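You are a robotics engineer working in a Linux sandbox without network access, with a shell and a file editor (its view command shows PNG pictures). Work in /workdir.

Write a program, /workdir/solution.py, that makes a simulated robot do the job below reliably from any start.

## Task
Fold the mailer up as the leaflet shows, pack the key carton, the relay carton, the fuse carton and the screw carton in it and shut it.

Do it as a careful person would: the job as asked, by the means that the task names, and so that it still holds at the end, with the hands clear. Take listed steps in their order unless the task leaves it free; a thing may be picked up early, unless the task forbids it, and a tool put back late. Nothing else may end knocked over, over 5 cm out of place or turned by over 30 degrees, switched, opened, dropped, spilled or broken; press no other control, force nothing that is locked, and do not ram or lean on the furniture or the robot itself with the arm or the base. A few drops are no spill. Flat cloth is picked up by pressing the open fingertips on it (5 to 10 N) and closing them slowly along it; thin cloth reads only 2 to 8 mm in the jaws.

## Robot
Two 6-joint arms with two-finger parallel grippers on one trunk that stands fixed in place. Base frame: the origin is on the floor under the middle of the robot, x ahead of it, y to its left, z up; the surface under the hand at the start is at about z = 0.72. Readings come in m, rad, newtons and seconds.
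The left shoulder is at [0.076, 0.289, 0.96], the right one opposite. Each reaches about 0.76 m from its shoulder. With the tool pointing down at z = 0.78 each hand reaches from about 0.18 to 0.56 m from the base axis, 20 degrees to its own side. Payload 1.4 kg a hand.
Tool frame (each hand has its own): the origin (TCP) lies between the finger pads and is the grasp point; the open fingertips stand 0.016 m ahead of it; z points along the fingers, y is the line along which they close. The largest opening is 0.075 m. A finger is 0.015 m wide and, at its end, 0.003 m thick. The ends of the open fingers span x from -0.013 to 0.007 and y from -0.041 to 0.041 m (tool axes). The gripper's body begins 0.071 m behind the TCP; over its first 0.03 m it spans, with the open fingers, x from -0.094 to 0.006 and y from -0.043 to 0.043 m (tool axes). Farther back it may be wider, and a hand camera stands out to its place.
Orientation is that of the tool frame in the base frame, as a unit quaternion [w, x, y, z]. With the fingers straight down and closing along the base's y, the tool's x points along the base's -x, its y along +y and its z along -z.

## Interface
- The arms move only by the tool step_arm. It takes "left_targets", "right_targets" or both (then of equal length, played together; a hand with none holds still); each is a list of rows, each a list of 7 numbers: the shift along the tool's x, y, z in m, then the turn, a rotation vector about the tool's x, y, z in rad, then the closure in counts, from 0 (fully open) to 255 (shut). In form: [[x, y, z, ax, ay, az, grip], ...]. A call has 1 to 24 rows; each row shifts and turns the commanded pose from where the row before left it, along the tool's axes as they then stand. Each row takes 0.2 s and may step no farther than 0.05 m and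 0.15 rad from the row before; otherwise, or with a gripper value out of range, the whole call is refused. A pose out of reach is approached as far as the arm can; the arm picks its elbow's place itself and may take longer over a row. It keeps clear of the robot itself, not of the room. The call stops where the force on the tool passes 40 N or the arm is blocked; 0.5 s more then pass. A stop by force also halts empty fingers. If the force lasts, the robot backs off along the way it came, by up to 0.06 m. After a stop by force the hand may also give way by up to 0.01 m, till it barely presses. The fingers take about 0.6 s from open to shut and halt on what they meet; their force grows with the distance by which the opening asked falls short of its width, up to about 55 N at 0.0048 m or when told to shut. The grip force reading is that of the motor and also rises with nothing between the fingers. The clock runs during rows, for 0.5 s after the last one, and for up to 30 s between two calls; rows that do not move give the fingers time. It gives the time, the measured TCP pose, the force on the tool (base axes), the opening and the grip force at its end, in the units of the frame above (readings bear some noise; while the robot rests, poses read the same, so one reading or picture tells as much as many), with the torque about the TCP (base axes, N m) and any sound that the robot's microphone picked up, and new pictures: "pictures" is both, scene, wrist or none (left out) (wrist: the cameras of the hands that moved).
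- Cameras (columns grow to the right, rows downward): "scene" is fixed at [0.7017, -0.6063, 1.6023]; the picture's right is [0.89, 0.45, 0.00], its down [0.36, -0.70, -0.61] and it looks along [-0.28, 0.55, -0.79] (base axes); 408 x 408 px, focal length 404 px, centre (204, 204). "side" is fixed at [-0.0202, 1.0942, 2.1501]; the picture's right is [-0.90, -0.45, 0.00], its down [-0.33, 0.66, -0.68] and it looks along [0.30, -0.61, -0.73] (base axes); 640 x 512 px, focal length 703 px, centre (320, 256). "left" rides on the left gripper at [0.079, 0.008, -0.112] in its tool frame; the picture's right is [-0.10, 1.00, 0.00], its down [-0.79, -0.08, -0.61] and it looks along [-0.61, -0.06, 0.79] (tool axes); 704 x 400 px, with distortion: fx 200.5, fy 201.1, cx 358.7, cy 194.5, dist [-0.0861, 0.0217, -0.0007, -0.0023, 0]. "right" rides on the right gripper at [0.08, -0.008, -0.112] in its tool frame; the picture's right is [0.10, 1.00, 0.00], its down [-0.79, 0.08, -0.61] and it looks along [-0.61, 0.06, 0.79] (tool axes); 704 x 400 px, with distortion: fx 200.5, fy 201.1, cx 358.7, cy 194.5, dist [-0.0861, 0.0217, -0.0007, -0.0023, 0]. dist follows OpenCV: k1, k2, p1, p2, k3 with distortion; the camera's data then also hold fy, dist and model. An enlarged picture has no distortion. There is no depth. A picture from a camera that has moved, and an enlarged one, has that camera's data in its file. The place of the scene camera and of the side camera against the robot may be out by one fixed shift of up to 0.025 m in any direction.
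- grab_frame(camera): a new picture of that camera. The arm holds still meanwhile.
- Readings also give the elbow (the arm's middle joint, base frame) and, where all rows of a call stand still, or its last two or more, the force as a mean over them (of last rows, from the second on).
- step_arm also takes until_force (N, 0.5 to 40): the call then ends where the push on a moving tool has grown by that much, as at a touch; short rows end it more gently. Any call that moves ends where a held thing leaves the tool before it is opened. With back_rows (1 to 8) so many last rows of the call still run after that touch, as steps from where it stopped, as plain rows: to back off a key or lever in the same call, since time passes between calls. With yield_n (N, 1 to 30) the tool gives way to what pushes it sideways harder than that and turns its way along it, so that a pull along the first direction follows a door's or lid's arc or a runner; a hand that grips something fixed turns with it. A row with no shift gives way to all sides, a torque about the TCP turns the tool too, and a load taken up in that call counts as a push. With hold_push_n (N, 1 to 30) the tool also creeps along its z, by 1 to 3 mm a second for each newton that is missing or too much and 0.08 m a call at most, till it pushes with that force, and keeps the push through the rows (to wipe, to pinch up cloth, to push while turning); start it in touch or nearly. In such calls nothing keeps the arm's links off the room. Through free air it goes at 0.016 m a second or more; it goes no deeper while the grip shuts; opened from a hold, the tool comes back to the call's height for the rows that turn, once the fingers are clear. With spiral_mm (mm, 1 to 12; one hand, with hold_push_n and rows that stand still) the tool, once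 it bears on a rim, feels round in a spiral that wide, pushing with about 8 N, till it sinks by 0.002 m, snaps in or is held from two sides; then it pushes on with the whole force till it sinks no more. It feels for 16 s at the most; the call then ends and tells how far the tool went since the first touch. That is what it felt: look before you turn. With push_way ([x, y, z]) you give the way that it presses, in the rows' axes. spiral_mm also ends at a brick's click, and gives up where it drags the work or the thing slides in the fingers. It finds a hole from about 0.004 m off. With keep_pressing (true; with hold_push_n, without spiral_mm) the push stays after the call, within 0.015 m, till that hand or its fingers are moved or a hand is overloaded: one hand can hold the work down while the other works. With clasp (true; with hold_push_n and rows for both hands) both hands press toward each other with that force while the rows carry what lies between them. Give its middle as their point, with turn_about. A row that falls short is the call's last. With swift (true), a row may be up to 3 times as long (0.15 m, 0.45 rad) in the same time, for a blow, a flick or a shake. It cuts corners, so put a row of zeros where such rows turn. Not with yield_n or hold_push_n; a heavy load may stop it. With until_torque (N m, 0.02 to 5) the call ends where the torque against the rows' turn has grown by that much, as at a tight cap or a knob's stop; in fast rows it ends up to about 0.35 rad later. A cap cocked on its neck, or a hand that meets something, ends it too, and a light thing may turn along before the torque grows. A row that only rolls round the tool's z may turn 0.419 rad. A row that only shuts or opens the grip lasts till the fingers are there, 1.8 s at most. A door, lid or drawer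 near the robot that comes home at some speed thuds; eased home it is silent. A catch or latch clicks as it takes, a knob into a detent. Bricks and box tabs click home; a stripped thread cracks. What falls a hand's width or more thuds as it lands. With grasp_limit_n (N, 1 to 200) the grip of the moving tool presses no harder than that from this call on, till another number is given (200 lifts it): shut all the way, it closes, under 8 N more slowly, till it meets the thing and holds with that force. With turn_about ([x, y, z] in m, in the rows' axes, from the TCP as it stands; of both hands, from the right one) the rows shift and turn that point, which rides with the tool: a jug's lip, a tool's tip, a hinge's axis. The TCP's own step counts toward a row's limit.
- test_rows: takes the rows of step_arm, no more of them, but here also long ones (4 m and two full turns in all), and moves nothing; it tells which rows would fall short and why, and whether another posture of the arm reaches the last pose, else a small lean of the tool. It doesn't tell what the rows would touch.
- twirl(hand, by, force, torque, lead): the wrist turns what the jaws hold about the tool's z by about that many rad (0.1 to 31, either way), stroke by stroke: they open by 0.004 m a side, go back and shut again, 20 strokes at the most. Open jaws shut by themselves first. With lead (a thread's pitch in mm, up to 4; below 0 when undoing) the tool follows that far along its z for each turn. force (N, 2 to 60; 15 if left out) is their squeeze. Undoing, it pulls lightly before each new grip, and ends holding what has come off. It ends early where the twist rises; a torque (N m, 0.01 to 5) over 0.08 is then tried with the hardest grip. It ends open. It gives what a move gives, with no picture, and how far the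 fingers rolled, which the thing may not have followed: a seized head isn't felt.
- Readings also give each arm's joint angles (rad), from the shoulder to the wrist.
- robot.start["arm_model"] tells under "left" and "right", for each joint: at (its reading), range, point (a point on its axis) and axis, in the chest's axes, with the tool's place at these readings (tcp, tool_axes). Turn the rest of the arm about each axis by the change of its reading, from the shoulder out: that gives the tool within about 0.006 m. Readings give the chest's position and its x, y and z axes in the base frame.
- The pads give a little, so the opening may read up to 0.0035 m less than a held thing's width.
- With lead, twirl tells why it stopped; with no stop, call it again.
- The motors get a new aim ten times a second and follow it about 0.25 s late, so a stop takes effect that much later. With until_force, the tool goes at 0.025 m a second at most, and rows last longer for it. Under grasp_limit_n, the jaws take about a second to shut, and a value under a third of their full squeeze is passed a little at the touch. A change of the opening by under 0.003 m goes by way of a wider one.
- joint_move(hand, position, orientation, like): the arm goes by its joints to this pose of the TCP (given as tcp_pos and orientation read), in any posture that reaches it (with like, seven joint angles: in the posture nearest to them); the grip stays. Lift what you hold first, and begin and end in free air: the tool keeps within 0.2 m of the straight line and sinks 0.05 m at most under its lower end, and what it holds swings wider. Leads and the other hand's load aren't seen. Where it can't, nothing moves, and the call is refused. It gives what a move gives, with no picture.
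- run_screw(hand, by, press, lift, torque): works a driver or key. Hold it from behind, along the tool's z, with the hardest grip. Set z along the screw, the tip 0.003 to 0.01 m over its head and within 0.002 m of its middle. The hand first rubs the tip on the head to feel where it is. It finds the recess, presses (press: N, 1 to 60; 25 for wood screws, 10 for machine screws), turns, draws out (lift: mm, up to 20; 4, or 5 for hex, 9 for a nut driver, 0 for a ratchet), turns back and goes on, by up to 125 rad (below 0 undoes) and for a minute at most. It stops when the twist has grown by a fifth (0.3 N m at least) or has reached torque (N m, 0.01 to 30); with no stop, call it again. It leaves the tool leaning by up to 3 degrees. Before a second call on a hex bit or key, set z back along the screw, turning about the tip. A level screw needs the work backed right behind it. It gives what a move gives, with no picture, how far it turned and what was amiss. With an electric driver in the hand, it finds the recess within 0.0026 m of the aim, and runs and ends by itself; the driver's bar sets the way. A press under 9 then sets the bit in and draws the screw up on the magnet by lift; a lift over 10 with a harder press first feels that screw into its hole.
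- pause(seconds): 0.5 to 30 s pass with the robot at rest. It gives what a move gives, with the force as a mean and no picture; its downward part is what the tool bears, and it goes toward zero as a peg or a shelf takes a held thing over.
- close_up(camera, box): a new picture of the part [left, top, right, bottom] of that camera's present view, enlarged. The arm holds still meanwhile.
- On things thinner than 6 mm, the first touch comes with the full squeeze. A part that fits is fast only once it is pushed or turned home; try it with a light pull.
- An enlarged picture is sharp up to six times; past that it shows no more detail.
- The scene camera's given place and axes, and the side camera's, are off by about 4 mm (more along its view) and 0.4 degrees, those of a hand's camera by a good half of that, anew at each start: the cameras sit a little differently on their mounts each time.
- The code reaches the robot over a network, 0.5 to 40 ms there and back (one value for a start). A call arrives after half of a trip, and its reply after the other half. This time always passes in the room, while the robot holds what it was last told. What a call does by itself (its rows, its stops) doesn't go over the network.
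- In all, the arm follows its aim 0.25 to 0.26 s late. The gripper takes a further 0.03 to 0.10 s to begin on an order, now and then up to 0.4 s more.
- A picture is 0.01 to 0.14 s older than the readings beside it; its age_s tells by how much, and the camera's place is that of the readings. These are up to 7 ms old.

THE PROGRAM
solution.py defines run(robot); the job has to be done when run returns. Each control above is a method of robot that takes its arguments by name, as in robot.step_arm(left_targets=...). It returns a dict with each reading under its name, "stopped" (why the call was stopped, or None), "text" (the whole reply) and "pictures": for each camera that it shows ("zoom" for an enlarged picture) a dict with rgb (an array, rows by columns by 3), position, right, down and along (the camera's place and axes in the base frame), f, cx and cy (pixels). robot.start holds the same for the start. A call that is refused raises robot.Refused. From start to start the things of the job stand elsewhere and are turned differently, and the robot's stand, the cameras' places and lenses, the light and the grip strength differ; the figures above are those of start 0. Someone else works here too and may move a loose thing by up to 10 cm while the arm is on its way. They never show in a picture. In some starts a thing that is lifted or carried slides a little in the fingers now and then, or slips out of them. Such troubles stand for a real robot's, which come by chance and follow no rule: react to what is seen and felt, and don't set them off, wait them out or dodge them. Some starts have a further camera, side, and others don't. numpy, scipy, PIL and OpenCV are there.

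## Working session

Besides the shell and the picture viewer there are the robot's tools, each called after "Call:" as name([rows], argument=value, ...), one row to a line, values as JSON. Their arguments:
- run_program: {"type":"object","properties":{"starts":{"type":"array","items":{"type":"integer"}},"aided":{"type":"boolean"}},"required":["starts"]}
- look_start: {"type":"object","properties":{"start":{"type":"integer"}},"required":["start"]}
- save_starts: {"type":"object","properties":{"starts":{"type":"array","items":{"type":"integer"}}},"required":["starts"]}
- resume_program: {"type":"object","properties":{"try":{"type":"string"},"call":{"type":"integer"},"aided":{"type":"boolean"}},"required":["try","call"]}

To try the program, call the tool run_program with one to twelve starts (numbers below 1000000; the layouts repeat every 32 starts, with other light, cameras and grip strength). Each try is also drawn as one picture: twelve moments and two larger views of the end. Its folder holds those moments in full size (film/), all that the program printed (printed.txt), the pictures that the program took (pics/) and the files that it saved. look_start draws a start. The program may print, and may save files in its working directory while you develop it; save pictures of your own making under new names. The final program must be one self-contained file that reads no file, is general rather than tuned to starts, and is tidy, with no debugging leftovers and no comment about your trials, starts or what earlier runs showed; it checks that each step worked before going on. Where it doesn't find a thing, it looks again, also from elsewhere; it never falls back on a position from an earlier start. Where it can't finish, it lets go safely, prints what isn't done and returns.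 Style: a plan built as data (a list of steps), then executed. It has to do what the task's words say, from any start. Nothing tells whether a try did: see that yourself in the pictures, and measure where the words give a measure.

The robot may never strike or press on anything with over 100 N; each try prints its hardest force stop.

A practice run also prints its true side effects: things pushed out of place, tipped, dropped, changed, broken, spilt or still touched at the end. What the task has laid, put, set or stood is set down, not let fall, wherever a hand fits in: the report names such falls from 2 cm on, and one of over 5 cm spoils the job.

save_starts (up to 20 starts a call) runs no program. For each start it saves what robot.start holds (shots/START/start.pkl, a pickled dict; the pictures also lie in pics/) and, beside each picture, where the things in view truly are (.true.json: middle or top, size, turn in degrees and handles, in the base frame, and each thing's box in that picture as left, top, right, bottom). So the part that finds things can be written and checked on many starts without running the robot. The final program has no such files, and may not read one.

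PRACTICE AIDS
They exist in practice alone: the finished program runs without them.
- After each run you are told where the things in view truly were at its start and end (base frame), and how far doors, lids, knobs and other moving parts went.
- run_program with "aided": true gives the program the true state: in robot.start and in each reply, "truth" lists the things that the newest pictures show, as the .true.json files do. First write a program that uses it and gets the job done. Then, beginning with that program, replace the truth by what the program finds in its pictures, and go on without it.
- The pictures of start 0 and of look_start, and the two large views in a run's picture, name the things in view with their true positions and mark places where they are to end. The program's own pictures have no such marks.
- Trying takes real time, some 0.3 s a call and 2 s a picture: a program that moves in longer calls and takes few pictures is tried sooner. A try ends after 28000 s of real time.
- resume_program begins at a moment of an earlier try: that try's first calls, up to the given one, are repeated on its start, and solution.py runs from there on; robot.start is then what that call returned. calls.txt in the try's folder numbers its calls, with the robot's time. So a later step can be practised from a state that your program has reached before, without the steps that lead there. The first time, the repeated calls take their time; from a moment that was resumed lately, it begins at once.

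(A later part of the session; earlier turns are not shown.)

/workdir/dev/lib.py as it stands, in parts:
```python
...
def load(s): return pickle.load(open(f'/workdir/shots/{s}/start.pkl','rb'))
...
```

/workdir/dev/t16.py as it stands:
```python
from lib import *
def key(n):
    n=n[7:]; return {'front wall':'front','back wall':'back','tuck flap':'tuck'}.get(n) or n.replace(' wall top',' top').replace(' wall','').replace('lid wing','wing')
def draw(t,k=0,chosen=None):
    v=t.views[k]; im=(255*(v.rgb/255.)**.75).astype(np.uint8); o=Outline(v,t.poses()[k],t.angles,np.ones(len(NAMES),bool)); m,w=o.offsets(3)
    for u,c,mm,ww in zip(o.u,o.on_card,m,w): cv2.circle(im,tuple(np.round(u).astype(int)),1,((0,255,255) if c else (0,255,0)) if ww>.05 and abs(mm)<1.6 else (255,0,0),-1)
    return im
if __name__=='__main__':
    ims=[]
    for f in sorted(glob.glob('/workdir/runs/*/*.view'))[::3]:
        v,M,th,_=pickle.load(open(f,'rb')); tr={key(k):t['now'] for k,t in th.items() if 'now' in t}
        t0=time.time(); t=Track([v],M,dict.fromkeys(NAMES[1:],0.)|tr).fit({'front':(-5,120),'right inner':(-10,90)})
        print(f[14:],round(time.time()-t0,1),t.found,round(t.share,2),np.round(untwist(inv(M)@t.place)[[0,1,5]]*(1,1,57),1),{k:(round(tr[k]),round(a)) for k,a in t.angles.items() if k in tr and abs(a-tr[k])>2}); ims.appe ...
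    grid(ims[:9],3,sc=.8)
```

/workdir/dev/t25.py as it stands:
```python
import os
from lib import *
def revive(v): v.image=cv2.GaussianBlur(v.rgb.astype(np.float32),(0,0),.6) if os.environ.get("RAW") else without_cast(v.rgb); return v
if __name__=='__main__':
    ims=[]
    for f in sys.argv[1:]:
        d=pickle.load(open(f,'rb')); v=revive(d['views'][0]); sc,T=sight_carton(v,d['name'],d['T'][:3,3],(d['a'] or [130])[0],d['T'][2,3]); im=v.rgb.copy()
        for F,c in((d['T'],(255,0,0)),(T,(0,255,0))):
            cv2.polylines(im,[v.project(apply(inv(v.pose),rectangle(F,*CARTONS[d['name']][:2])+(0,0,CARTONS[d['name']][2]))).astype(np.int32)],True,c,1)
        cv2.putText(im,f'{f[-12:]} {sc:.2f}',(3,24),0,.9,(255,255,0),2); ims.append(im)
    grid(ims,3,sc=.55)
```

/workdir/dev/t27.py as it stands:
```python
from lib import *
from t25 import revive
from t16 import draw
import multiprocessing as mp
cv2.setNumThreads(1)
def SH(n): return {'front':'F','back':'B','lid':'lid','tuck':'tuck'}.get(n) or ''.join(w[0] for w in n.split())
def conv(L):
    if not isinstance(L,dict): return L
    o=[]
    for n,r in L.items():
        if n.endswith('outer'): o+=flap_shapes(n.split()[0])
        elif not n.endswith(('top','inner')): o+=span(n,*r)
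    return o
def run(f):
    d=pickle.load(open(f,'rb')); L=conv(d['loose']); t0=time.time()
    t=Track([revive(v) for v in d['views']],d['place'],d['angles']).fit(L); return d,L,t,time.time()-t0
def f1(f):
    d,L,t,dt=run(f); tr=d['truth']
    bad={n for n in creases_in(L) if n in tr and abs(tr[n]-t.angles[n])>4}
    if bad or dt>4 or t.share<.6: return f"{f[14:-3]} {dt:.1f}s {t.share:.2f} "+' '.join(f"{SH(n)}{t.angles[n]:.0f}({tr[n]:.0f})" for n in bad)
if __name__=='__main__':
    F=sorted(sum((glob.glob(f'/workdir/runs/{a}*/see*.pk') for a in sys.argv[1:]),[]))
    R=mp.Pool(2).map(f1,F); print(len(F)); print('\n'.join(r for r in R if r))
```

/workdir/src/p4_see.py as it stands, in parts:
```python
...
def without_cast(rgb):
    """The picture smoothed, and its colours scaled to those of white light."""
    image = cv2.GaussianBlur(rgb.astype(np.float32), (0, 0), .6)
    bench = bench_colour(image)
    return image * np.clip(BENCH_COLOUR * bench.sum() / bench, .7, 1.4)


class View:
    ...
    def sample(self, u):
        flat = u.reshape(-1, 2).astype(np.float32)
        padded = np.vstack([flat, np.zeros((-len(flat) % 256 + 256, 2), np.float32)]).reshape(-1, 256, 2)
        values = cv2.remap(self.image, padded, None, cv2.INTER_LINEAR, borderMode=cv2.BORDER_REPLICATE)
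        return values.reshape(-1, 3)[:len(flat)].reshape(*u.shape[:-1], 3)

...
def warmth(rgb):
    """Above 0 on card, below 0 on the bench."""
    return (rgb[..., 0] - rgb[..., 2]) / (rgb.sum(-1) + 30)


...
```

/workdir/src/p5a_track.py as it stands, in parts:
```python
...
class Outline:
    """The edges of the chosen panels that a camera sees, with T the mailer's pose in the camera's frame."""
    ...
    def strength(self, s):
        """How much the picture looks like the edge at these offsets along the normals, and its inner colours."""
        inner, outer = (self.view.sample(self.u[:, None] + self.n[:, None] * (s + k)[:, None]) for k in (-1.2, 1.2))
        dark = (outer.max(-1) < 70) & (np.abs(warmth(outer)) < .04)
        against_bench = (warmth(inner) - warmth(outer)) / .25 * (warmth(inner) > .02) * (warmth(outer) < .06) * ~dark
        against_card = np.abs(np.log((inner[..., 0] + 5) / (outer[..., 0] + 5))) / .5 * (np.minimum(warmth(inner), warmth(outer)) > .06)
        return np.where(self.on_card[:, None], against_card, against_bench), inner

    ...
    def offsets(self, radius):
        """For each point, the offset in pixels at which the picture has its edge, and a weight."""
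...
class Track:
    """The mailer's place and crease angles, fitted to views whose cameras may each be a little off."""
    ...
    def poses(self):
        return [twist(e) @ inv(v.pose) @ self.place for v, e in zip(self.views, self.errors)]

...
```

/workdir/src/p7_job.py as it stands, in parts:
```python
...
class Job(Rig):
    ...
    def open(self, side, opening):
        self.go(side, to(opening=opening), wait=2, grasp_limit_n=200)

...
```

Call:
run_program(starts=[210,200,171,206], aided=true)

```text
start 210: the program ran to its end; ended at 326 s after 176 calls; force stops 0; side effects: kit box is still touched; picture: runs/099_start210/film.png
truly, at the start (base frame, m): mailer middle [0.308, -0.212, 0.721], turned -132.0 degrees; key carton middle [0.381, 0.232, 0.728], turned -131.0 degrees; mailer inside top [0.311, -0.215, 0.723], turned -132.0 degrees; relay carton middle [0.352, 0.069, 0.73], turned 161.0 degrees; fuse carton middle [0.233, -0.535, 0.728], turned 101.0 degrees; screw carton middle [0.265, -0.446, 0.728], turned 13.0 degrees; mailer left front ear middle [0.325, -0.056, 0.721], turned to -0.0 degrees (shut 90.0, open 0.0); mailer front wall middle [0.239, -0.151, 0.721], turned to 0.0 degrees (shut 90.0, open 0.0); mailer left outer wall middle [0.398, -0.112, 0.721], turned to 0.0 degrees (shut 90.0, open 0.0); mailer left wall top middle [0.422, -0.086, 0.721], turned to 0.0 degrees (shut 90.0, open 0.0); mailer left inner wall middle [0.444, -0.06, 0.721], turned to 0.0 degrees (shut 90.0, open 0.0); mailer right back ear middle [0.292, -0.368, 0.721], turned to 0.0 degrees (shut 90.0, open 0.0); mailer right outer wall middle [0.219, -0.313, 0.721], turned to 0.0 degrees (shut 90.0, open 0.0); mailer right lid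 wing middle [0.37, -0.422, 0.721], turned to 0.0 degrees (shut 90.0, open 0.0); mailer right front ear middle [0.155, -0.246, 0.721], turned to -0.0 degrees (shut 90.0, open 0.0); mailer right wall top middle [0.195, -0.339, 0.721], turned to 0.0 degrees (shut 90.0, open 0.0)
truly, at the end (base frame, m): mailer middle [0.401, -0.119, 0.721], turned -87.0 degrees; key carton middle [0.401, -0.513, 0.728], turned -180.0 degrees; mailer inside top [0.405, -0.119, 0.723], turned -87.0 degrees; relay carton middle [0.452, 0.308, 0.73], turned 4.0 degrees; fuse carton middle [0.233, -0.535, 0.728], turned 101.0 degrees; screw carton middle [0.307, -0.571, 0.728], turned -1.0 degrees; mailer left outer wall middle [0.393, 0.015, 0.722], turned to 0.1 degrees (shut 90.0, open 0.0); mailer left front ear middle [0.314, -0.003, 0.75], turned to -37.6 degrees (shut 90.0, open 0.0); mailer front wall middle [0.337, -0.123, 0.753], turned to 86.2 degrees (shut 90.0, open 0.0); mailer left wall top middle [0.391, 0.05, 0.722], turned to 0.0 degrees (shut 90.0, open 0.0); mailer left back ear middle [0.48, 0.013, 0.738], turned to 0.1 degrees (shut 90.0, open 0.0); mailer back wall middle [0.489, -0.114, 0.738], turned to 32.3 degrees (shut 90.0, open 0.0); mailer left inner wall middle [0.389, 0.084, 0.722], turned to -0.0 degrees (shut 90.0, open 0.0); mailer left lid wing middle [0.56, 0.006, 0.788], turned to -0.7 degrees (shut 90.0, open 0.0); mailer right front ear middle [0.328, -0.246, 0.751], turned to -37.6 degrees (shut 90.0, open 0.0); mailer lid middle [0.566, -0.11, 0.788], turned to 0.5 degrees (shut 90.0, open 0.0)
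truly, parts that move: mailer left front ear turns from 90 (shut) to 0 (open) degrees: -0 at the start, -75.7 to 0.2 on the way, -37.6 at the end; mailer front wall turns from 90 (shut) to 0 (open) degrees: 0 at the start, 0 to 160.6 on the way, 86.2 at the end; mailer left outer wall turns from 90 (shut) to 0 (open) degrees: 0 at the start, 0 to 0.1 on the way, 0.1 at the end; mailer left wall top turns from 90 (shut) to 0 (open) degrees: 0 at the start, 0 to 0 on the way, 0 at the end; mailer left inner wall turns from 90 (shut) to 0 (open) degrees: 0 at the start, 0 to 0 on the way, -0 at the end; mailer right back ear turns from 90 (shut) to 0 (open) degrees: 0 at the start, -0.4 to 0.1 on the way, 0.1 at the end; mailer right outer wall turns from 90 (shut) to 0 (open) degrees: 0 at the start, 0 to 0.7 on the way, 0 at the end; mailer right lid wing turns from 90 (shut) to 0 (open) degrees: 0 at the start, 0 to 34.4 on the way, 14.6 at the end
Could not lift the back wall: the back panel stands at 8 degrees
Could not get a clear view: the mailer is not seen
Could not get a clear view: the mailer is not seen
Could not get a clear view: the mailer is not seen

start 200: the program ran to its end; ended at 339 s after 191 calls; force stops 1, the hardest at 40 N; side effects: none; picture: runs/099_start200/film.png
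truly, at the start (base frame, m): mailer middle [0.404, -0.093, 0.721], turned -116.0 degrees; key carton middle [0.381, 0.209, 0.728], turned -159.0 degrees; mailer inside top [0.408, -0.095, 0.723], turned -116.0 degrees; relay carton middle [0.285, 0.107, 0.73], turned -124.0 degrees; fuse carton middle [0.358, -0.458, 0.728], turned 35.0 degrees; screw carton middle [0.452, -0.43, 0.728], turned 23.0 degrees; mailer right inner wall middle [0.315, -0.277, 0.721], turned to 0.0 degrees (shut 90.0, open 0.0); mailer right wall top middle [0.33, -0.246, 0.721], turned to 0.0 degrees (shut 90.0, open 0.0); mailer right back ear middle [0.431, -0.248, 0.721], turned to 0.0 degrees (shut 90.0, open 0.0); mailer right outer wall middle [0.345, -0.215, 0.721], turned to 0.0 degrees (shut 90.0, open 0.0); mailer right lid wing middle [0.52, -0.278, 0.721], turned to 0.0 degrees (shut 90.0, open 0.0); mailer front wall middle [0.321, -0.053, 0.721], turned to 0.0 degrees (shut 90.0, open 0.0); mailer left front ear middle [0.377, 0.061, 0.721], turned to -0.0 degrees (shut 90.0, open 0.0); mailer right front ear middle [0.266, -0.168, 0.721], turned to -0.0 degrees (shut 90.0, open 0.0); mailer back wall middle [0.488, -0.134, 0.721], turned to -0.0 degrees (shut 90.0, open 0.0); mailer left outer wall middle [0.463, 0.028, 0.721], turned to 0.0 degrees (shut 90.0, open 0.0)
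truly, at the end (base frame, m): mailer middle [0.402, -0.154, 0.722], turned -89.0 degrees; key carton middle [0.376, 0.32, 0.728], turned -180.0 degrees; mailer inside top [0.406, -0.153, 0.723], turned -89.0 degrees; relay carton middle [0.276, -0.479, 0.73], turned 89.0 degrees; fuse carton middle [0.356, -0.557, 0.728], turned -90.0 degrees; screw carton middle [0.477, -0.461, 0.728], turned -90.0 degrees; mailer right lid wing middle [0.451, -0.268, 0.845], turned to 10.1 degrees (shut 90.0, open 0.0); mailer right front ear middle [0.322, -0.277, 0.749], turned to -37.9 degrees (shut 90.0, open 0.0); mailer right wall top middle [0.405, -0.323, 0.722], turned to -0.2 degrees (shut 90.0, open 0.0); mailer left inner wall middle [0.397, 0.051, 0.722], turned to 0.7 degrees (shut 90.0, open 0.0); mailer right inner wall middle [0.406, -0.358, 0.722], turned to -0.2 degrees (shut 90.0, open 0.0); mailer right outer wall middle [0.405, -0.289, 0.722], turned to 0.2 degrees (shut 90.0, open 0.0); mailer left lid wing middle [0.45, -0.037, 0.845], turned to -1.3 degrees (shut 90.0, open 0.0); mailer left wall top middle [0.398, 0.016, 0.722], turned to -0.8 degrees (shut 90.0, open 0.0); mailer right back ear middle [0.479, -0.274, 0.753], turned to -36.2 degrees (shut 90.0, open 0.0); mailer left front ear middle [0.317, -0.034, 0.749], turned to -38.0 degrees (shut 90.0, open 0.0)
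truly, parts that move: mailer right inner wall turns from 90 (shut) to 0 (open) degrees: 0 at the start, -0.2 to 0.1 on the way, -0.2 at the end; mailer right wall top turns from 90 (shut) to 0 (open) degrees: 0 at the start, -0.2 to 0 on the way, -0.2 at the end; mailer right back ear turns from 90 (shut) to 0 (open) degrees: 0 at the start, -71.2 to 0.1 on the way, -36.2 at the end; mailer right outer wall turns from 90 (shut) to 0 (open) degrees: 0 at the start, -0.9 to 0.6 on the way, 0.2 at the end; mailer right lid wing turns from 90 (shut) to 0 (open) degrees: 0 at the start, 0 to 33.4 on the way, 10.1 at the end; mailer front wall turns from 90 (shut) to 0 (open) degrees: 0 at the start, 0 to 160.9 on the way, 86.7 at the end; mailer left front ear turns from 90 (shut) to 0 (open) degrees: -0 at the start, -76.4 to -0 on the way, -38 at the end; mailer right front ear turns from 90 (shut) to 0 (open) degrees: -0 at the start, -76.4 to 0.3 on the way, -37.9 at the end
Could not fold the front wall up: stopped in row 7 (right hand): the force on the tool passed its limit at 40 N (the readings are from after the stop); the commanded pose is now the measured one

start 171: the program ran to its end; ended at 242 s after 129 calls; force stops 0; side effects: none; picture: runs/099_start171/film.png
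truly, at the start (base frame, m): mailer middle [0.312, -0.054, 0.721], turned -87.0 degrees; key carton middle [0.425, 0.284, 0.728], turned -48.0 degrees; mailer inside top [0.316, -0.054, 0.723], turned -87.0 degrees; relay carton middle [0.312, 0.328, 0.73], turned -141.0 degrees; fuse carton middle [0.194, -0.284, 0.728], turned -58.0 degrees; screw carton middle [0.458, -0.278, 0.728], turned -100.0 degrees; mailer right wall top middle [0.321, -0.224, 0.721], turned to 0.0 degrees (shut 90.0, open 0.0); mailer right outer wall middle [0.319, -0.189, 0.721], turned to 0.0 degrees (shut 90.0, open 0.0); mailer right back ear middle [0.41, -0.176, 0.721], turned to 0.0 degrees (shut 90.0, open 0.0); mailer right inner wall middle [0.323, -0.258, 0.721], turned to 0.0 degrees (shut 90.0, open 0.0); mailer right front ear middle [0.227, -0.186, 0.721], turned to -0.0 degrees (shut 90.0, open 0.0); mailer right lid wing middle [0.503, -0.159, 0.721], turned to 0.0 degrees (shut 90.0, open 0.0); mailer back wall middle [0.405, -0.049, 0.721], turned to -0.0 degrees (shut 90.0, open 0.0); mailer left outer wall middle [0.305, 0.081, 0.721], turned to 0.0 degrees (shut 90.0, open 0.0); mailer left wall top middle [0.303, 0.116, 0.721], turned to 0.0 degrees (shut 90.0, open 0.0); mailer left front ear middle [0.214, 0.068, 0.721], turned to -0.0 degrees (shut 90.0, open 0.0)
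truly, at the end (base frame, m): mailer middle [0.422, -0.07, 0.722], turned -92.0 degrees; key carton middle [0.45, 0.316, 0.728], turned -1.0 degrees; mailer inside top [0.426, -0.07, 0.723], turned -92.0 degrees; relay carton middle [0.312, 0.328, 0.73], turned -141.0 degrees; fuse carton middle [0.194, -0.284, 0.728], turned -58.0 degrees; screw carton middle [0.483, -0.373, 0.728], turned 89.0 degrees; mailer right lid wing middle [0.466, -0.186, 0.845], turned to 9.6 degrees (shut 90.0, open 0.0); mailer left lid wing middle [0.477, 0.044, 0.845], turned to 0.0 degrees (shut 90.0, open 0.0); mailer left inner wall middle [0.428, 0.134, 0.722], turned to 0.7 degrees (shut 90.0, open 0.0); mailer right inner wall middle [0.416, -0.274, 0.722], turned to 0.1 degrees (shut 90.0, open 0.0); mailer left wall top middle [0.427, 0.1, 0.722], turned to -0.8 degrees (shut 90.0, open 0.0); mailer right wall top middle [0.417, -0.24, 0.722], turned to 0.1 degrees (shut 90.0, open 0.0); mailer left front ear middle [0.343, 0.054, 0.749], turned to -37.6 degrees (shut 90.0, open 0.0); mailer right front ear middle [0.336, -0.189, 0.749], turned to -37.5 degrees (shut 90.0, open 0.0); mailer left outer wall middle [0.426, 0.065, 0.722], turned to 0.1 degrees (shut 90.0, open 0.0); mailer right outer wall middle [0.418, -0.205, 0.721], turned to 0.0 degrees (shut 90.0, open 0.0)
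truly, parts that move: mailer right wall top turns from 90 (shut) to 0 (open) degrees: 0 at the start, 0 to 0.2 on the way, 0.1 at the end; mailer right outer wall turns from 90 (shut) to 0 (open) degrees: 0 at the start, -1.1 to 0.3 on the way, 0 at the end; mailer right back ear turns from 90 (shut) to 0 (open) degrees: 0 at the start, -69.8 to 0.1 on the way, -35.4 at the end; mailer right inner wall turns from 90 (shut) to 0 (open) degrees: 0 at the start, 0 to 0.1 on the way, 0.1 at the end; mailer right front ear turns from 90 (shut) to 0 (open) degrees: -0 at the start, -75.5 to -0 on the way, -37.5 at the end; mailer right lid wing turns from 90 (shut) to 0 (open) degrees: 0 at the start, 0 to 24.3 on the way, 9.6 at the end; mailer back wall turns from 90 (shut) to 0 (open) degrees: -0 at the start, -0.1 to 160.2 on the way, 160.2 at the end; mailer left outer wall turns from 90 (shut) to 0 (open) degrees: 0 at the start, 0 to 3.9 on the way, 0.1 at the end

start 206: the program ran to its end; ended at 238 s after 130 calls; force stops 0; side effects: none; picture: runs/099_start206/film.png
truly, at the start (base frame, m): mailer middle [0.447, 0.011, 0.721], turned -122.0 degrees; key carton middle [0.45, 0.291, 0.728], turned -67.0 degrees; mailer inside top [0.45, 0.008, 0.723], turned -122.0 degrees; relay carton middle [0.344, 0.449, 0.73], turned -92.0 degrees; fuse carton middle [0.516, -0.3, 0.728], turned 78.0 degrees; screw carton middle [0.293, -0.396, 0.728], turned -24.0 degrees; mailer right wall top middle [0.356, -0.133, 0.721], turned to 0.0 degrees (shut 90.0, open 0.0); mailer right outer wall middle [0.374, -0.103, 0.721], turned to 0.0 degrees (shut 90.0, open 0.0); mailer right front ear middle [0.301, -0.048, 0.721], turned to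 -0.0 degrees (shut 90.0, open 0.0); mailer right inner wall middle [0.337, -0.162, 0.721], turned to 0.0 degrees (shut 90.0, open 0.0); mailer right back ear middle [0.456, -0.146, 0.721], turned to 0.0 degrees (shut 90.0, open 0.0); mailer front wall middle [0.368, 0.06, 0.721], turned to 0.0 degrees (shut 90.0, open 0.0); mailer back wall middle [0.525, -0.039, 0.721], turned to -0.0 degrees (shut 90.0, open 0.0); mailer right lid wing middle [0.541, -0.186, 0.721], turned to 0.0 degrees (shut 90.0, open 0.0); mailer left front ear middle [0.437, 0.167, 0.721], turned to -0.0 degrees (shut 90.0, open 0.0); mailer lid middle [0.602, -0.088, 0.721], turned to -0.0 degrees (shut 90.0, open 0.0)
truly, at the end (base frame, m): mailer middle [0.404, -0.062, 0.722], turned -89.0 degrees; key carton middle [0.454, 0.333, 0.728], turned 2.0 degrees; mailer inside top [0.408, -0.062, 0.723], turned -89.0 degrees; relay carton middle [0.344, 0.449, 0.73], turned -92.0 degrees; fuse carton middle [0.493, -0.325, 0.728], turned 46.0 degrees; screw carton middle [0.293, -0.396, 0.728], turned -24.0 degrees; mailer right lid wing middle [0.454, -0.176, 0.845], turned to 9.4 degrees (shut 90.0, open 0.0); mailer left lid wing middle [0.453, 0.054, 0.845], turned to 0.0 degrees (shut 90.0, open 0.0); mailer right inner wall middle [0.409, -0.266, 0.722], turned to -0.1 degrees (shut 90.0, open 0.0); mailer left inner wall middle [0.4, 0.142, 0.722], turned to 0.7 degrees (shut 90.0, open 0.0); mailer right wall top middle [0.408, -0.232, 0.722], turned to -0.1 degrees (shut 90.0, open 0.0); mailer left wall top middle [0.401, 0.108, 0.722], turned to -0.8 degrees (shut 90.0, open 0.0); mailer right front ear middle [0.325, -0.186, 0.749], turned to -36.9 degrees (shut 90.0, open 0.0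); mailer left front ear middle [0.319, 0.058, 0.749], turned to -37.0 degrees (shut 90.0, open 0.0); mailer right outer wall middle [0.407, -0.197, 0.722], turned to 0.1 degrees (shut 90.0, open 0.0); mailer left outer wall middle [0.402, 0.073, 0.722], turned to 0.1 degrees (shut 90.0, open 0.0)
truly, parts that move: mailer right wall top turns from 90 (shut) to 0 (open) degrees: 0 at the start, -0.1 to 0.1 on the way, -0.1 at the end; mailer right outer wall turns from 90 (shut) to 0 (open) degrees: 0 at the start, -1 to 0.6 on the way, 0.1 at the end; mailer right front ear turns from 90 (shut) to 0 (open) degrees: -0 at the start, -73.7 to 0.8 on the way, -36.9 at the end; mailer right inner wall turns from 90 (shut) to 0 (open) degrees: 0 at the start, -0.1 to 0 on the way, -0.1 at the end; mailer right back ear turns from 90 (shut) to 0 (open) degrees: 0 at the start, -70.3 to 0.2 on the way, -35.7 at the end; mailer front wall turns from 90 (shut) to 0 (open) degrees: 0 at the start, 0 to 160.3 on the way, 85.7 at the end; mailer back wall turns from 90 (shut) to 0 (open) degrees: -0 at the start, -0.1 to 160.2 on the way, 160.2 at the end; mailer right lid wing turns from 90 (shut) to 0 (open) degrees: 0 at the start, 0 to 24.5 on the way, 9.4 at the end
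```

```bash
cd /workdir; for n in 210 200 171 206; do echo == $n; sed -n '/^6 slide/,$p' runs/099_start$n/log.txt | cut -c1-200 | head -48; done
```

```text
== 210
6 slide #66 141s
  see#110 0.96/726 mv[1,5],1.8 d[8,-1],-0.8 F86 lfe-37 rfe-37 
7 fold_front #86 196s
  #121 224s start_back:88 R[176,193,73] e[1,3,3] F[0,0,0] !!room[-0.23  1.33  0.57  1.    0.6   0.22] L[-62,-21,2] e[-7,-6,0] F[-3,-2,27] 
  #122 227s start_back:89 R[160,192,8] e[0,2,5] F[0,-2,0] !!room[-0.2   1.46  0.57  0.87  0.6   0.23] 
view (230, 60, 130) (35, 10, 90)
  see#127 0.52/138 mv[-1,-2],0.4 d[7,-2],-0.4 B32 lbe-0 rbe-2 rw14 
view (225, 20, 130) (32, 5, 85)
  see#129 0.63/243 mv[-1,-2],0.3 d[7,-3],-0.5 B33 lbe-1 rbe-43 rw12 
view (220, 40, 130) (30, 0, 70)
  see#131 0.61/188 mv[-2,-3],0.5 d[5,-4],-0.3 B32 lbe-1 rbe-6(0) rw13 
view (200, -30, 120) (30, 5, 100)
  see#133 0.71/263 mv[-2,-2],0.7 d[6,-3],-0.1 B8(32) BAD lbe4(0) rbe-57 rw50 
8 start_back() #110-133 FAIL the back panel stands at 8 degrees
    lfe-38 F86 B32 rfe-38  d[6,-3],-0.1
  #142 266s see_back:70 R[240,132,122] e[0,2,2] F[-1,-3,0] !!room[-0.34  1.21  0.57  1.37  0.84 -0.32] L[-62,-19,1] e[-7,-4,-1] F[-3,-2,26] !!room[0.68 0.83 1.82 0.17 1.36 2.01] 
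  #144 269s see_back:71 R[265,129,144] e[0,0,-1] F[2,2,0] !!room[-0.39  1.15  0.57  1.38  0.84 -0.33] 
  #146 272s see_back:71 R[291,127,172] e[1,0,2] F[0,0,0] !!room[-0.44  1.1   0.57  1.38  0.83 -0.33] 
  #148 274s see_back:71 R[316,128,195] e[1,2,0] F[2,3,1] !!room[-0.49  1.05  0.57  1.37  0.83 -0.33] 
  see#148 0.00/0+ mv[0,0],0.0 B8 lbe4 rbe-57 rw50 
  #150 277s - L[-60,-18,4] e[2,2,4] F[-2,0,2] !!room[0.68 0.82 1.83 0.2  1.37 2.01] R[315,127,193] e[0,-1,-2] F[2,2,0] !!room[-0.49  1.05  0.57  1.36  0.82 -0.32] 
  #151 278s - L[-60,-18,3] e[2,1,3] F[-1,-1,1] !!room[0.68 0.82 1.83 0.2  1.37 2.01] R[315,127,193] e[0,-1,-2] F[1,2,1] !!room[-0.49  1.05  0.57  1.36  0.82 -0.32] 
  #152 280s - L[-85,-21,73] e[-1,0,0] F[2,0,-1] R[341,112,259] e[-2,-2,-3] F[2,2,1] !!room[-0.56  0.91  0.57  1.38  0.8  -0.3 ] 
  #153 282s - R[341,112,258] e[-2,-2,-4] F[1,2,0] !!room[-0.56  0.91  0.57  1.38  0.8  -0.3 ] L[-86,-22,129] e[-2,0,-1] F[1,-1,-1] 
  #156 292s see_back:70 R[240,132,120] e[0,2,0] F[0,-1,-1] !!room[-0.34  1.21  0.57  1.37  0.84 -0.32] L[-63,-22,0] e[-8,-7,-2] F[-3,-3,25] !!room[0.68 0.83 1.82 0.17 1.36 2.01] 
  #158 295s see_back:71 R[264,127,142] e[-1,-2,-3] F[2,2,-1] !!room[-0.39  1.15  0.57  1.38  0.84 -0.33] 
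  #160 298s see_back:71 R[291,128,172] e[1,1,2] F[2,3,1] !!room[-0.44  1.1   0.57  1.38  0.83 -0.33] 
  #162 300s see_back:71 R[316,126,193] e[1,0,-2] F[0,1,0] !!room[-0.49  1.05  0.57  1.37  0.83 -0.33] 
  see#162 0.00/0+ mv[0,0],0.0 B8 lbe4 rbe-57 rw50 
  #164 302s - L[-60,-19,4] e[2,3,3] F[-2,0,2] !!room[0.69 0.82 1.83 0.21 1.37 2.  ] R[317,127,196] e[1,1,3] F[0,-1,0] !!room[-0.49  1.05  0.57  1.36  0.82 -0.33] 
  #165 304s - L[-60,-19,3] e[2,2,3] F[-1,0,1] !!room[0.69 0.82 1.83 0.21 1.37 2.  ] R[317,127,196] e[1,1,3] F[-1,1,0] !!room[-0.49  1.05  0.57  1.36  0.82 -0.33] 
  #166 306s - L[-86,-23,72] e[-1,0,-1] F[1,1,-1] R[343,112,261] e[0,-1,1] F[3,2,1] !!room[-0.56  0.91  0.57  1.39  0.81 -0.31] 
  #167 307s - R[343,112,261] e[0,-1,1] F[1,2,1] !!room[-0.56  0.91  0.57  1.39  0.81 -0.31] L[-86,-23,129] e[-2,0,-1] F[0,0,-1] 
  #170 318s see_back:70 R[240,130,121] e[0,0,1] F[-2,-3,1] !!room[-0.34  1.21  0.57  1.37  0.84 -0.32] L[-64,-19,0] e[-9,-4,-2] F[-3,-2,25] !!room[0.68 0.83 1.82 0.17 1.36 2.01] 
  #172 321s see_back:71 R[265,127,144] e[0,-1,-1] F[3,4,0] !!room[-0.39  1.15  0.57  1.38  0.84 -0.33] 
  #174 323s see_back:71 R[291,127,169] e[1,-1,-1] F[1,1,0] !!room[-0.44  1.1   0.57  1.38  0.83 -0.33] 
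  #176 326s see_back:71 R[317,125,193] e[2,-1,-2] F[2,3,0] !!room[-0.49  1.05  0.57  1.37  0.83 -0.33] 
  see#176 0.00/0+ mv[0,0],0.0 B8 lbe4 rbe-57 rw50 
END 2 176
== 200
6 slide #74 178s
  #122 198s pinch_up:27 R[43,-62,7] e[6,-14,5] F[0,0,0] gap59.9 STOP stopped in row 7 (right hand): the force on the tool passed its limit at 40 N (the readings are from after the stop); the commanded
7 fold_front() #115-122 FAIL stopped in row 7 (right hand): the force on the tool passed its limit at 40 N (the readings are from after the stop); the commanded pose is now the me
    F14  d[-1,-2],0.2
  #127 203s - L[-261,-26,188] e[-1,0,-2] F[1,0,-1] R[49,-27,61] e[-3,9,-10] F[0,0,-1] !!room[ 0.36  0.86  1.4   1.49  1.39 -1.3 ] 
  #130 206s - R[53,-38,130] e[1,-2,0] F[0,0,0] !!room[ 0.37  0.64  1.49  1.49  1.4  -1.27] L[-261,-26,190] e[-1,1,0] F[1,0,0] 
  see#133 0.96/647 mv[0,2],0.1 d[0,0],0.3 F14 lfe-0 rfe1 
6 slide #133 212s
  see#149 0.96/752 mv[0,1],0.1 d[-1,1],0.4 F86 lfe-37 rfe-37 
7 fold_front #134 244s
  #160 272s start_back:88 R[177,193,70] e[2,3,0] F[0,1,-1] !!room[-0.29  1.33  0.57  1.03  0.63  0.18] L[-58,-20,4] e[-3,-5,2] F[-2,0,23] !!room[0.72 0.93 1.63 0.26 1.34 2.01] 
  #161 274s start_back:89 R[161,191,6] e[1,1,3] F[0,-3,1] !!room[-0.26  1.46  0.57  0.91  0.63  0.2 ] 
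  #164 287s start_back:92 R[202,180,54] e[2,1,0] F[1,1,0] !!room[-0.36  1.38  0.57  1.12  0.48 -0.22] 
view (230, 60, 130) (35, 10, 90)
  see#166 0.58/158 mv[0,-1],0.4 d[-1,0],0.8 B33 lbe-1 rbe-2 rw14 
view (225, 20, 130) (32, 5, 85)
  see#168 0.63/249 mv[1,-4],0.6 d[0,-3],1.0 B33 lbe-3(0) rbe-45 rw10 
view (220, 40, 130) (30, 0, 70)
  see#170 0.66/205 mv[-1,-1],0.4 d[-2,-1],0.8 B33 lbe-1 rbe-4(0) rw14 
view (200, -30, 120) (30, 5, 100)
  see#172 0.78/287 mv[-2,-2],0.6 d[-3,-1],1.0 B34 lbe-2 rbe-24 rw50 
8 start_back #149 297s
  #174 307s fold_back:110 R[181,188,24] e[1,3,5] F[1,-1,1] !!room[-0.35  1.51  0.57  0.92  0.57  0.11] L[-182,-16,2] e[-2,-1,0] F[-1,1,22] 
  #186 333s fold_back:114 R[210,94,126] e[0,-1,1] F[-1,-2,-1] !!room[-0.38  1.16  0.7   1.49  0.83 -0.43] 
  see#191 0.73/724 mv[2,2],-0.7 d[-2,1],0.3 B95 lbe-34 rbe-36 [rw10]
9 fold_back #172 339s
END 0 191
== 171
6 slide #48 92s
  see#87 0.97/742 mv[1,1],0.2 d[-2,-11],1.1 F86 lfe-37 rfe-37 
7 fold_front #63 147s
view (230, 60, 130) (35, 10, 90)
  see#104 0.51/139 mv[0,2],0.3 d[-2,-8],1.4 B32 lbe-0 rbe-3(0) rw11 
view (225, 20, 130) (32, 5, 85)
  see#106 0.63/247 mv[-2,-3],1.0 d[-4,-14],2.0 B32 lbe-3(0) rbe-36 rw8 
view (220, 40, 130) (30, 0, 70)
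  see#108 0.58/182 mv[-3,-3],0.6 d[-5,-13],1.7 B32 lbe-0 rbe-6(0) BAD rw11 
view (200, -30, 120) (30, 5, 100)
  see#110 0.79/292 mv[-3,-1],0.6 d[-5,-11],1.7 B33 lbe1 rbe-43 rw50 
8 start_back #87 200s
  see#129 0.72/706 mv[1,0],-0.4 d[-4,-11],1.3 B95 lbe-36 rbe-37 [rw10]
9 fold_back #110 242s
END 0 129
== 206
6 slide #47 91s
  see#88 0.97/746 mv[0,3],0.3 d[10,-8],-1.3 F85 lfe-36 rfe-36 
7 fold_front #64 145s
view (230, 60, 130) (35, 10, 90)
  see#105 0.62/167 mv[0,0],0.5 d[10,-8],-0.8 B32 lbe-1 rbe-1 rw12 
view (225, 20, 130) (32, 5, 85)
  see#107 0.68/262 mv[-2,-4],0.8 d[8,-12],-0.5 B32 lbe-1 rbe-48 rw11 
view (220, 40, 130) (30, 0, 70)
  see#109 0.69/211 mv[-2,-3],0.8 d[8,-11],-0.5 B32 lbe-1 rbe-5(0) rw12 
view (200, -30, 120) (30, 5, 100)
  see#111 0.82/304 mv[-2,-2],0.7 d[7,-10],-0.6 B33 lbe-1 rbe-43 rw50 
8 start_back #88 196s
  see#130 0.73/713 mv[2,2],-0.6 d[9,-8],-1.2 B95 lbe-36 rbe-37 [rw9]
9 fold_back #111 238s
END 0 130
```

```bash
cd /workdir/dev; cat > t42.py <<'E'
from lib import *
import sys
tiles=[]
for f in sys.argv[1:]:
    d=pickle.load(open(f,'rb')); v=d['views'][0]; v.image=without_cast(v.rgb)
    t=Track([v],d['place'],d['angles']).fit(d['loose'])
    im=cv2.resize(v.rgb[:,:,::-1].copy(),None,fx=2,fy=2); im=cv2.convertScaleAbs(im,alpha=1.4)
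    o=Outline(v,t.poses()[0],t.angles,np.ones(len(NAMES),bool)); miss,w=o.offsets(3)
    clear=~o.on_card&(np.abs(warmth(v.sample(o.u-2*o.n)))>.04); good=(w>.2)&(np.abs(miss)<1.6)
    for u,c,g,oc in zip(o.u,clear,good,o.on_card):
        cv2.circle(im,tuple(np.round(u*2+.5).astype(int)),1,(255,255,0) if oc else (128,128,128) if not c else (0,255,0) if g else (0,0,255),-1)
    cv2.putText(im,f'{t.share:.2f}/{t.found}',(520,480),0,.7,(255,255,255),2)
    tiles.append(im[:500,500:1300])
cv2.imwrite('/tmp/m.png',np.vstack([np.hstack(tiles[i:i+2]) for i in range(0,len(tiles),2)]))
E
python3 t42.py ../runs/099_start210/see{127,129,131,133}.pk
```

```text
(no output)
```

View /tmp/m.png

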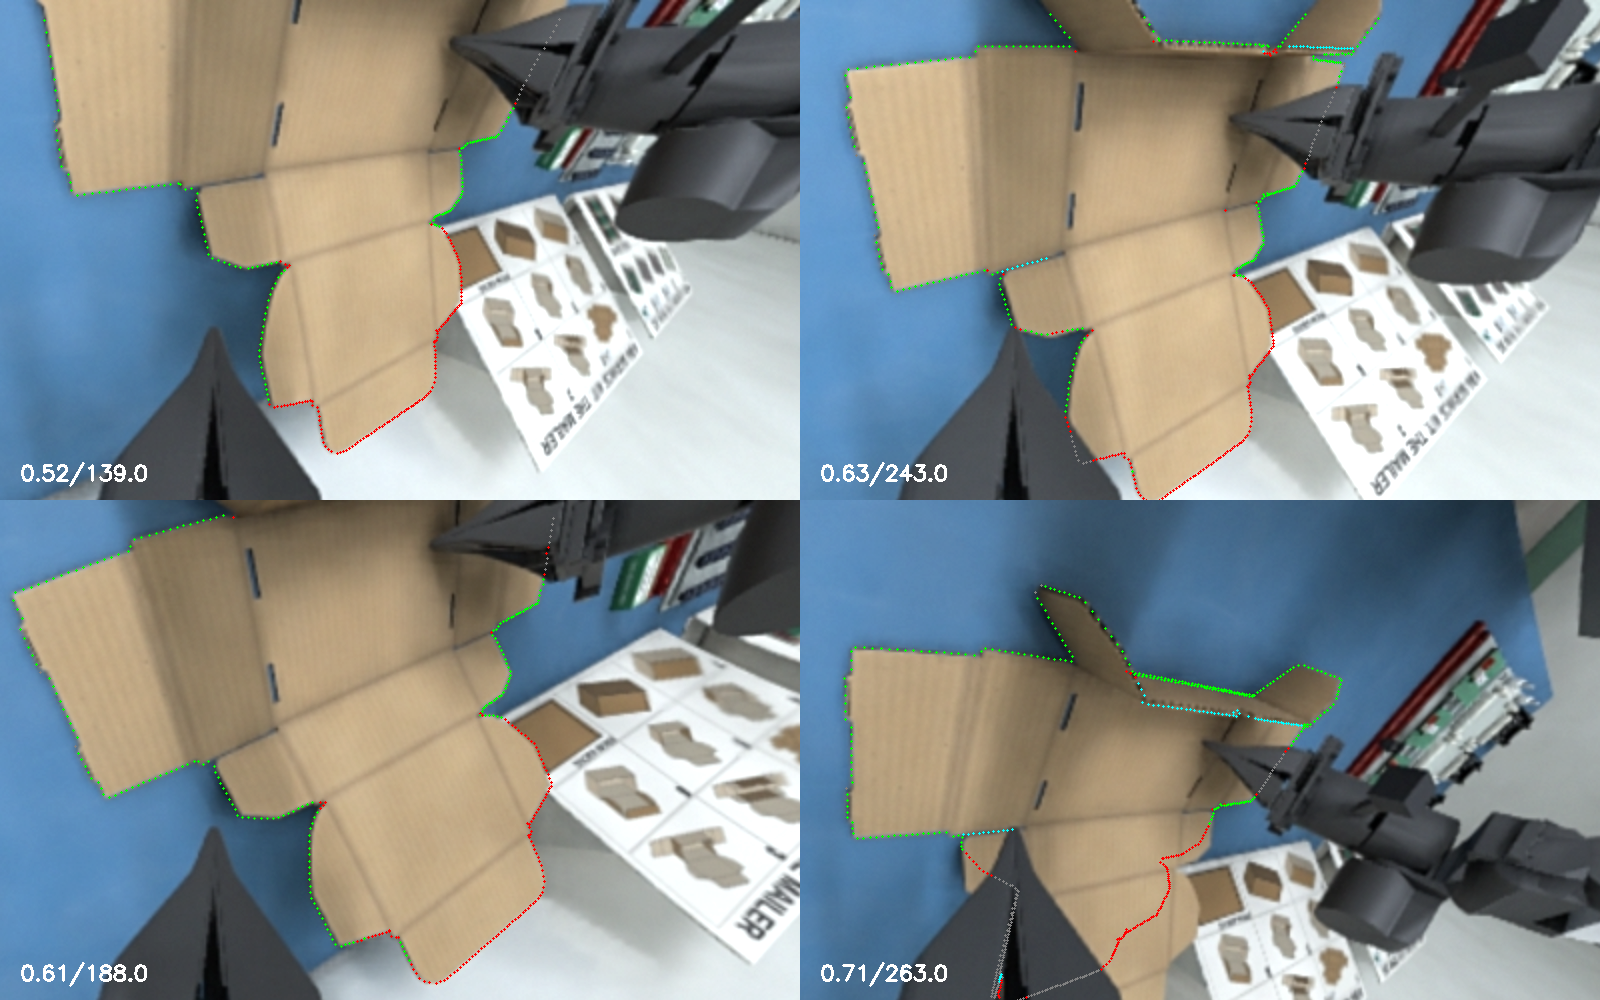

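```bash
cd /workdir/dev; cat > t43.py <<'E'
from lib import *
import sys
np.set_printoptions(linewidth=200,precision=2,suppress=True)
for f in sys.argv[1:]:
    d=pickle.load(open(f,'rb')); v=d['views'][0]; v.image=without_cast(v.rgb)
    t=Track([v],d['place'],d['angles']).fit(d['loose'])
    o=Outline(v,t.poses()[0],t.angles,np.ones(len(NAMES),bool)); s=np.arange(-4,4.1)
    c=v.sample(o.u[:,None]+o.n[:,None]*s[:,None]); w=warmth(c)
    for nm,sel in (('tuck',o.panel==NAMES.index('tuck')),('right inner',o.panel==NAMES.index('right inner'))):
        print(f[-14:],nm,'warmth',np.median(w[sel],0),'lum',np.median(c[sel].mean(-1),0).round(),'best',np.median(o.strength(np.arange(-3,3.1,.5))[0].max(1)[sel]).round(2))
E
python3 t43.py ../runs/099_start210/see127.pk ../runs/099_start200/see166.pk ../runs/099_start171/see104.pk ../runs/099_start206/see105.pk; cat t34.py
```

```text
t210/see127.pk tuck warmth [0.14 0.14 0.13 0.1  0.07 0.04 0.02 0.02 0.02] lum [131. 131. 132. 136. 146. 152. 155. 155. 155.] best 0.29
t210/see127.pk right inner warmth [ 0.14  0.13  0.11  0.06 -0.02 -0.11 -0.15 -0.17 -0.17] lum [124. 121. 120. 104.  87.  86.  91.  94.  96.] best 0.79
t200/see166.pk tuck warmth [0.15 0.15 0.13 0.11 0.08 0.05 0.04 0.03 0.03] lum [91. 92. 93. 91. 89. 87. 89. 94. 95.] best 0.28
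t200/see166.pk right inner warmth [ 0.15  0.14  0.12  0.07 -0.02 -0.11 -0.15 -0.16 -0.16] lum [82. 81. 80. 69. 56. 57. 60. 61. 63.] best 0.78
t171/see104.pk tuck warmth [0.13 0.13 0.12 0.09 0.06 0.04 0.02 0.01 0.01] lum [130. 131. 132. 137. 144. 151. 155. 157. 158.] best 0.28
t171/see104.pk right inner warmth [ 0.13  0.12  0.1   0.05 -0.03 -0.1  -0.14 -0.16 -0.16] lum [96. 96. 90. 80. 71. 68. 74. 77. 79.] best 0.68
t206/see105.pk tuck warmth [0.14 0.13 0.12 0.09 0.06 0.03 0.02 0.01 0.01] lum [135. 136. 137. 141. 147. 153. 158. 158. 158.] best 0.29
t206/see105.pk right inner warmth [ 0.14  0.13  0.1   0.05 -0.03 -0.12 -0.16 -0.17 -0.17] lum [97. 97. 91. 75. 62. 63. 66. 70. 72.] best 0.77
# tracker regression: saves results under a tag, compares with another
from t27 import *
def f2(f):
    d,L,t,dt=run(f); return f[14:-3],({n:t.angles[n] for n in creases_in(L)},d['truth'],t.share,t.place)
if __name__=='__main__':
    tag,old=sys.argv[1:3]; F=sorted(sum((glob.glob(f'/workdir/runs/{a}*/see*.pk') for a in sys.argv[3:]),[]))
    R=dict(mp.Pool(2).map(f2,F)); pickle.dump(R,open(f'/tmp/{tag}.pk','wb'))
    for nm,Q in [(tag,R)]+([(old,pickle.load(open(f'/tmp/{old}.pk','rb')))] if old!='-' else []):
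        e=np.array([abs(a[n]-tr[n]) for a,tr,*_ in Q.values() for n in a if n in tr]); print(nm,len(Q),len(e),'>4',(e>4).sum(),'>10',(e>10).sum(),'share',np.mean([q[2] for q in Q.values()]).round(3),'low',sum(q[2]<.6 for q in Q.values()))
    if old!='-':
        for f,(a,tr,s,P) in R.items():
            if f not in Q: continue
            o=[f"{SH(n)}{Q[f][0][n]:.0f}>{a[n]:.0f}({tr.get(n,np.nan):.0f})" for n in a if abs(a[n]-Q[f][0][n])>7]
            if o: print(f,f'{Q[f][2]:.2f}>{s:.2f}',*o)
```

```bash
cd /workdir/dev; cat t27.py | head -20; ls ../runs/09[346]*/see*.pk | wc -l; grep -h "see#" ../runs/09[3-6]*/log.txt | awk '{split($2,a,"/"); if (a[1]<0.66) print}' | cut -c1-130 | sort -k2 | head -50; time python3 t34.py base - 094 096 099
```

```text
from lib import *
from t25 import revive
from t16 import draw
import multiprocessing as mp
cv2.setNumThreads(1)
def SH(n): return {'front':'F','back':'B','lid':'lid','tuck':'tuck'}.get(n) or ''.join(w[0] for w in n.split())
def conv(L):
    if not isinstance(L,dict): return L
    o=[]
    for n,r in L.items():
        if n.endswith('outer'): o+=flap_shapes(n.split()[0])
        elif not n.endswith(('top','inner')): o+=span(n,*r)
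    return o
def run(f):
    d=pickle.load(open(f,'rb')); L=conv(d['loose']); t0=time.time()
    t=Track([revive(v) for v in d['views']],d['place'],d['angles']).fit(L); return d,L,t,time.time()-t0
def f1(f):
    d,L,t,dt=run(f); tr=d['truth']
    bad={n for n in creases_in(L) if n in tr and abs(tr[n]-t.angles[n])>4}
    if bad or dt>4 or t.share<.6: return f"{f[14:-3]} {dt:.1f}s {t.share:.2f} "+' '.join(f"{SH(n)}{t.angles[n]:.0f}({tr[n]:.0f})" for n in bad)
723
  see#192 0.00/0+ mv[0,0],-0.0 B0 lbe-1 rbe1 rw-0 
  see#207 0.00/0+ mv[0,0],-0.0 B0 lbe-1 rbe1 rw-0 
  see#221 0.00/0+ mv[0,0],-0.0 B0 lbe-1 rbe1 rw-0 
  see#235 0.00/0+ mv[0,0],-0.0 B0 lbe-1 rbe1 rw-0 
  see#106 0.01/1 mv[0,0],0.1 d[3,-6],-0.3 B32 lbe-1 rbe-1 rw14 
  see#177 0.18/62 mv[-1,0],0.5 d[9,8],-0.6 B33 lbe-0 rbe-1 rw13 
  see#122 0.23/40 mv[0,0],0.2 d[-6,-5],1.3 B32 lbe-2 rbe-1 rw17 
  see#154 0.25/2 mv[1,2],0.1 d[-1,-4],-0.2 B33 lbe-1 rbe-1 rw14 
  see#131 0.26/54 mv[5,20],0.9 d[31,13],-2.8 B37(33) lbe1 rbe5(0) rw17(15) 
  see#117 0.33/2 mv[0,2],0.2 d[4,-4],-0.9 B33 lbe-1 rbe-2 rw13 
  see#105 0.51/128 mv[3,4],-0.0 d[1,-7],1.2 B33 lbe-1 rbe-1 rw13 
  see#411 0.51/485+ mv[1,-8],1.2 d[-3,-1],1.4 F86 B85 [rw-2]
  see#412 0.52/501 mv[1,-5],-1.7 d[-1,-4],0.4 F86 B86 [rw-1]
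  see#154 0.52/514+ mv[-2,-2],-0.2 d[-2,1],0.5 B96 lbe-39 rbe-37 
  see#179 0.52/516+ mv[-1,0],-0.2 d[-2,-2],0.0 B94 lbe-38 rbe-38 
  see#159 0.54/242 mv[-1,-1],0.4 d[-3,-1],1.0 F69 B80 rbe90 
  see#469 0.55/536 mv[13,-14],6.3 d[-2,2],0.5 B92 lid-1 lw40 rw96 tuck-1 
  see#387 0.57/533 mv[0,-1],-0.0 d[-2,0],0.3 F89 B86 [rw-2]
  see#383 0.57/546 mv[2,-7],3.3 d[-2,1],0.3 F89 B86 [rw-2]
  see#184 0.58/262 mv[-2,-2],0.4 d[-4,-4],0.4 F70 B81 rbe91 
  see#395 0.58/270 mv[0,0],-0.1 d[-2,0],0.2 [rw-2]
  see#240 0.59/251 mv[-3,-1],0.5 d[-6,-4],1.1 F88 B87 [rw-1]
  see#153 0.60/147 mv[0,-6],-0.7 d[30,8],-3.5 B33 lbe-0 rbe-0 rw15 
  see#162 0.61/150 mv[-1,0],0.6 d[-2,1],0.5 B33 lbe-1 rbe0 rw15 
  see#148 0.61/155 mv[1,2],0.2 d[4,-6],-0.4 B33 lbe-1 rbe-0 rw14 
  see#196 0.61/256 mv[2,0],-0.6 d[0,-4],-0.4 F77 B75 lbe85 
  see#106 0.62/153 mv[0,1],0.3 d[-2,8],0.4 B32 lbe-0 rbe-0 rw15 
  see#112 0.62/155 mv[1,1],0.1 d[10,6],-1.5 B33 lbe-0 rbe-1 rw13 
  see#254 0.62/265 mv[-3,-2],0.8 d[-3,-2],1.0 F88 B88 [rw-2]
  see#202 0.62/266 mv[-2,1],0.1 d[-2,-3],-0.3 F76 B74 lfe94(91) 
  see#208 0.62/266 mv[-3,-1],0.6 d[-11,-10],1.3 F88 B88 [rw-2]
  see#171 0.62/267 mv[-4,-1],0.9 d[-9,0],1.9 F89 B88 [rw-2]
  see#231 0.62/542 mv[-2,-2],-0.0 d[-2,-2],0.6 F87 B78 lo35 lt1 li1 
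  see#157 0.63/159 mv[0,0],-0.0 d[-9,-2],2.3 B32 lbe-0 rbe-1 rw14 
  see#142 0.64/160 mv[1,0],0.2 d[-9,-2],2.3 B33 lbe-1 rbe-1 rw14 
  see#192 0.64/270 mv[-2,0],0.4 d[7,6],-0.7 F88 B87 [rw-2]
  see#204 0.64/271 mv[-3,-1],0.3 d[-11,-8],1.9 F88 B89 [rw-1]
  see#215 0.64/272 mv[-3,0],0.6 d[-3,1],1.0 F88 B88 [rw-2]
  see#193 0.64/272 mv[-4,-2],0.8 d[-9,2],1.8 F89 B88 [rw-2]
  see#239 0.64/277 mv[-4,-2],1.1 d[3,-10],-0.5 F89 B88 [rw-2]
  see#227 0.64/278 mv[-4,-1],0.7 d[-9,-7],1.8 F88 B88 [rw-2]
  see#90 0.65/163 mv[0,0],0.5 d[-6,2],1.6 B33 lbe-1 rbe-1 rw14 
  see#112 0.65/165 mv[0,1],0.3 d[-5,5],1.9 B33 lbe-0 rbe-1 rw15 
  see#197 0.65/274 mv[-4,0],0.6 d[1,-8],-0.9 F88 B88 [rw-2]
  see#187 0.65/280 mv[-3,-1],0.7 d[0,-8],-0.4 F88 B88 [rw-2]
  see#269 0.65/280 mv[-3,-1],0.7 d[6,8],-0.6 F89 B88 [rw-2]
  see#235 0.65/281 mv[-3,0],0.7 d[-3,-6],-0.1 F89 B88 [rw-1]
  see#259 0.65/282 mv[-2,0],0.7 d[1,-11],0.4 F87 B88 [rw-2]
base 762 551 >4 63 >10 3 share 0.762 low 30
real	3m6.820s
user	6m2.243s
sys	0m0.738s
```

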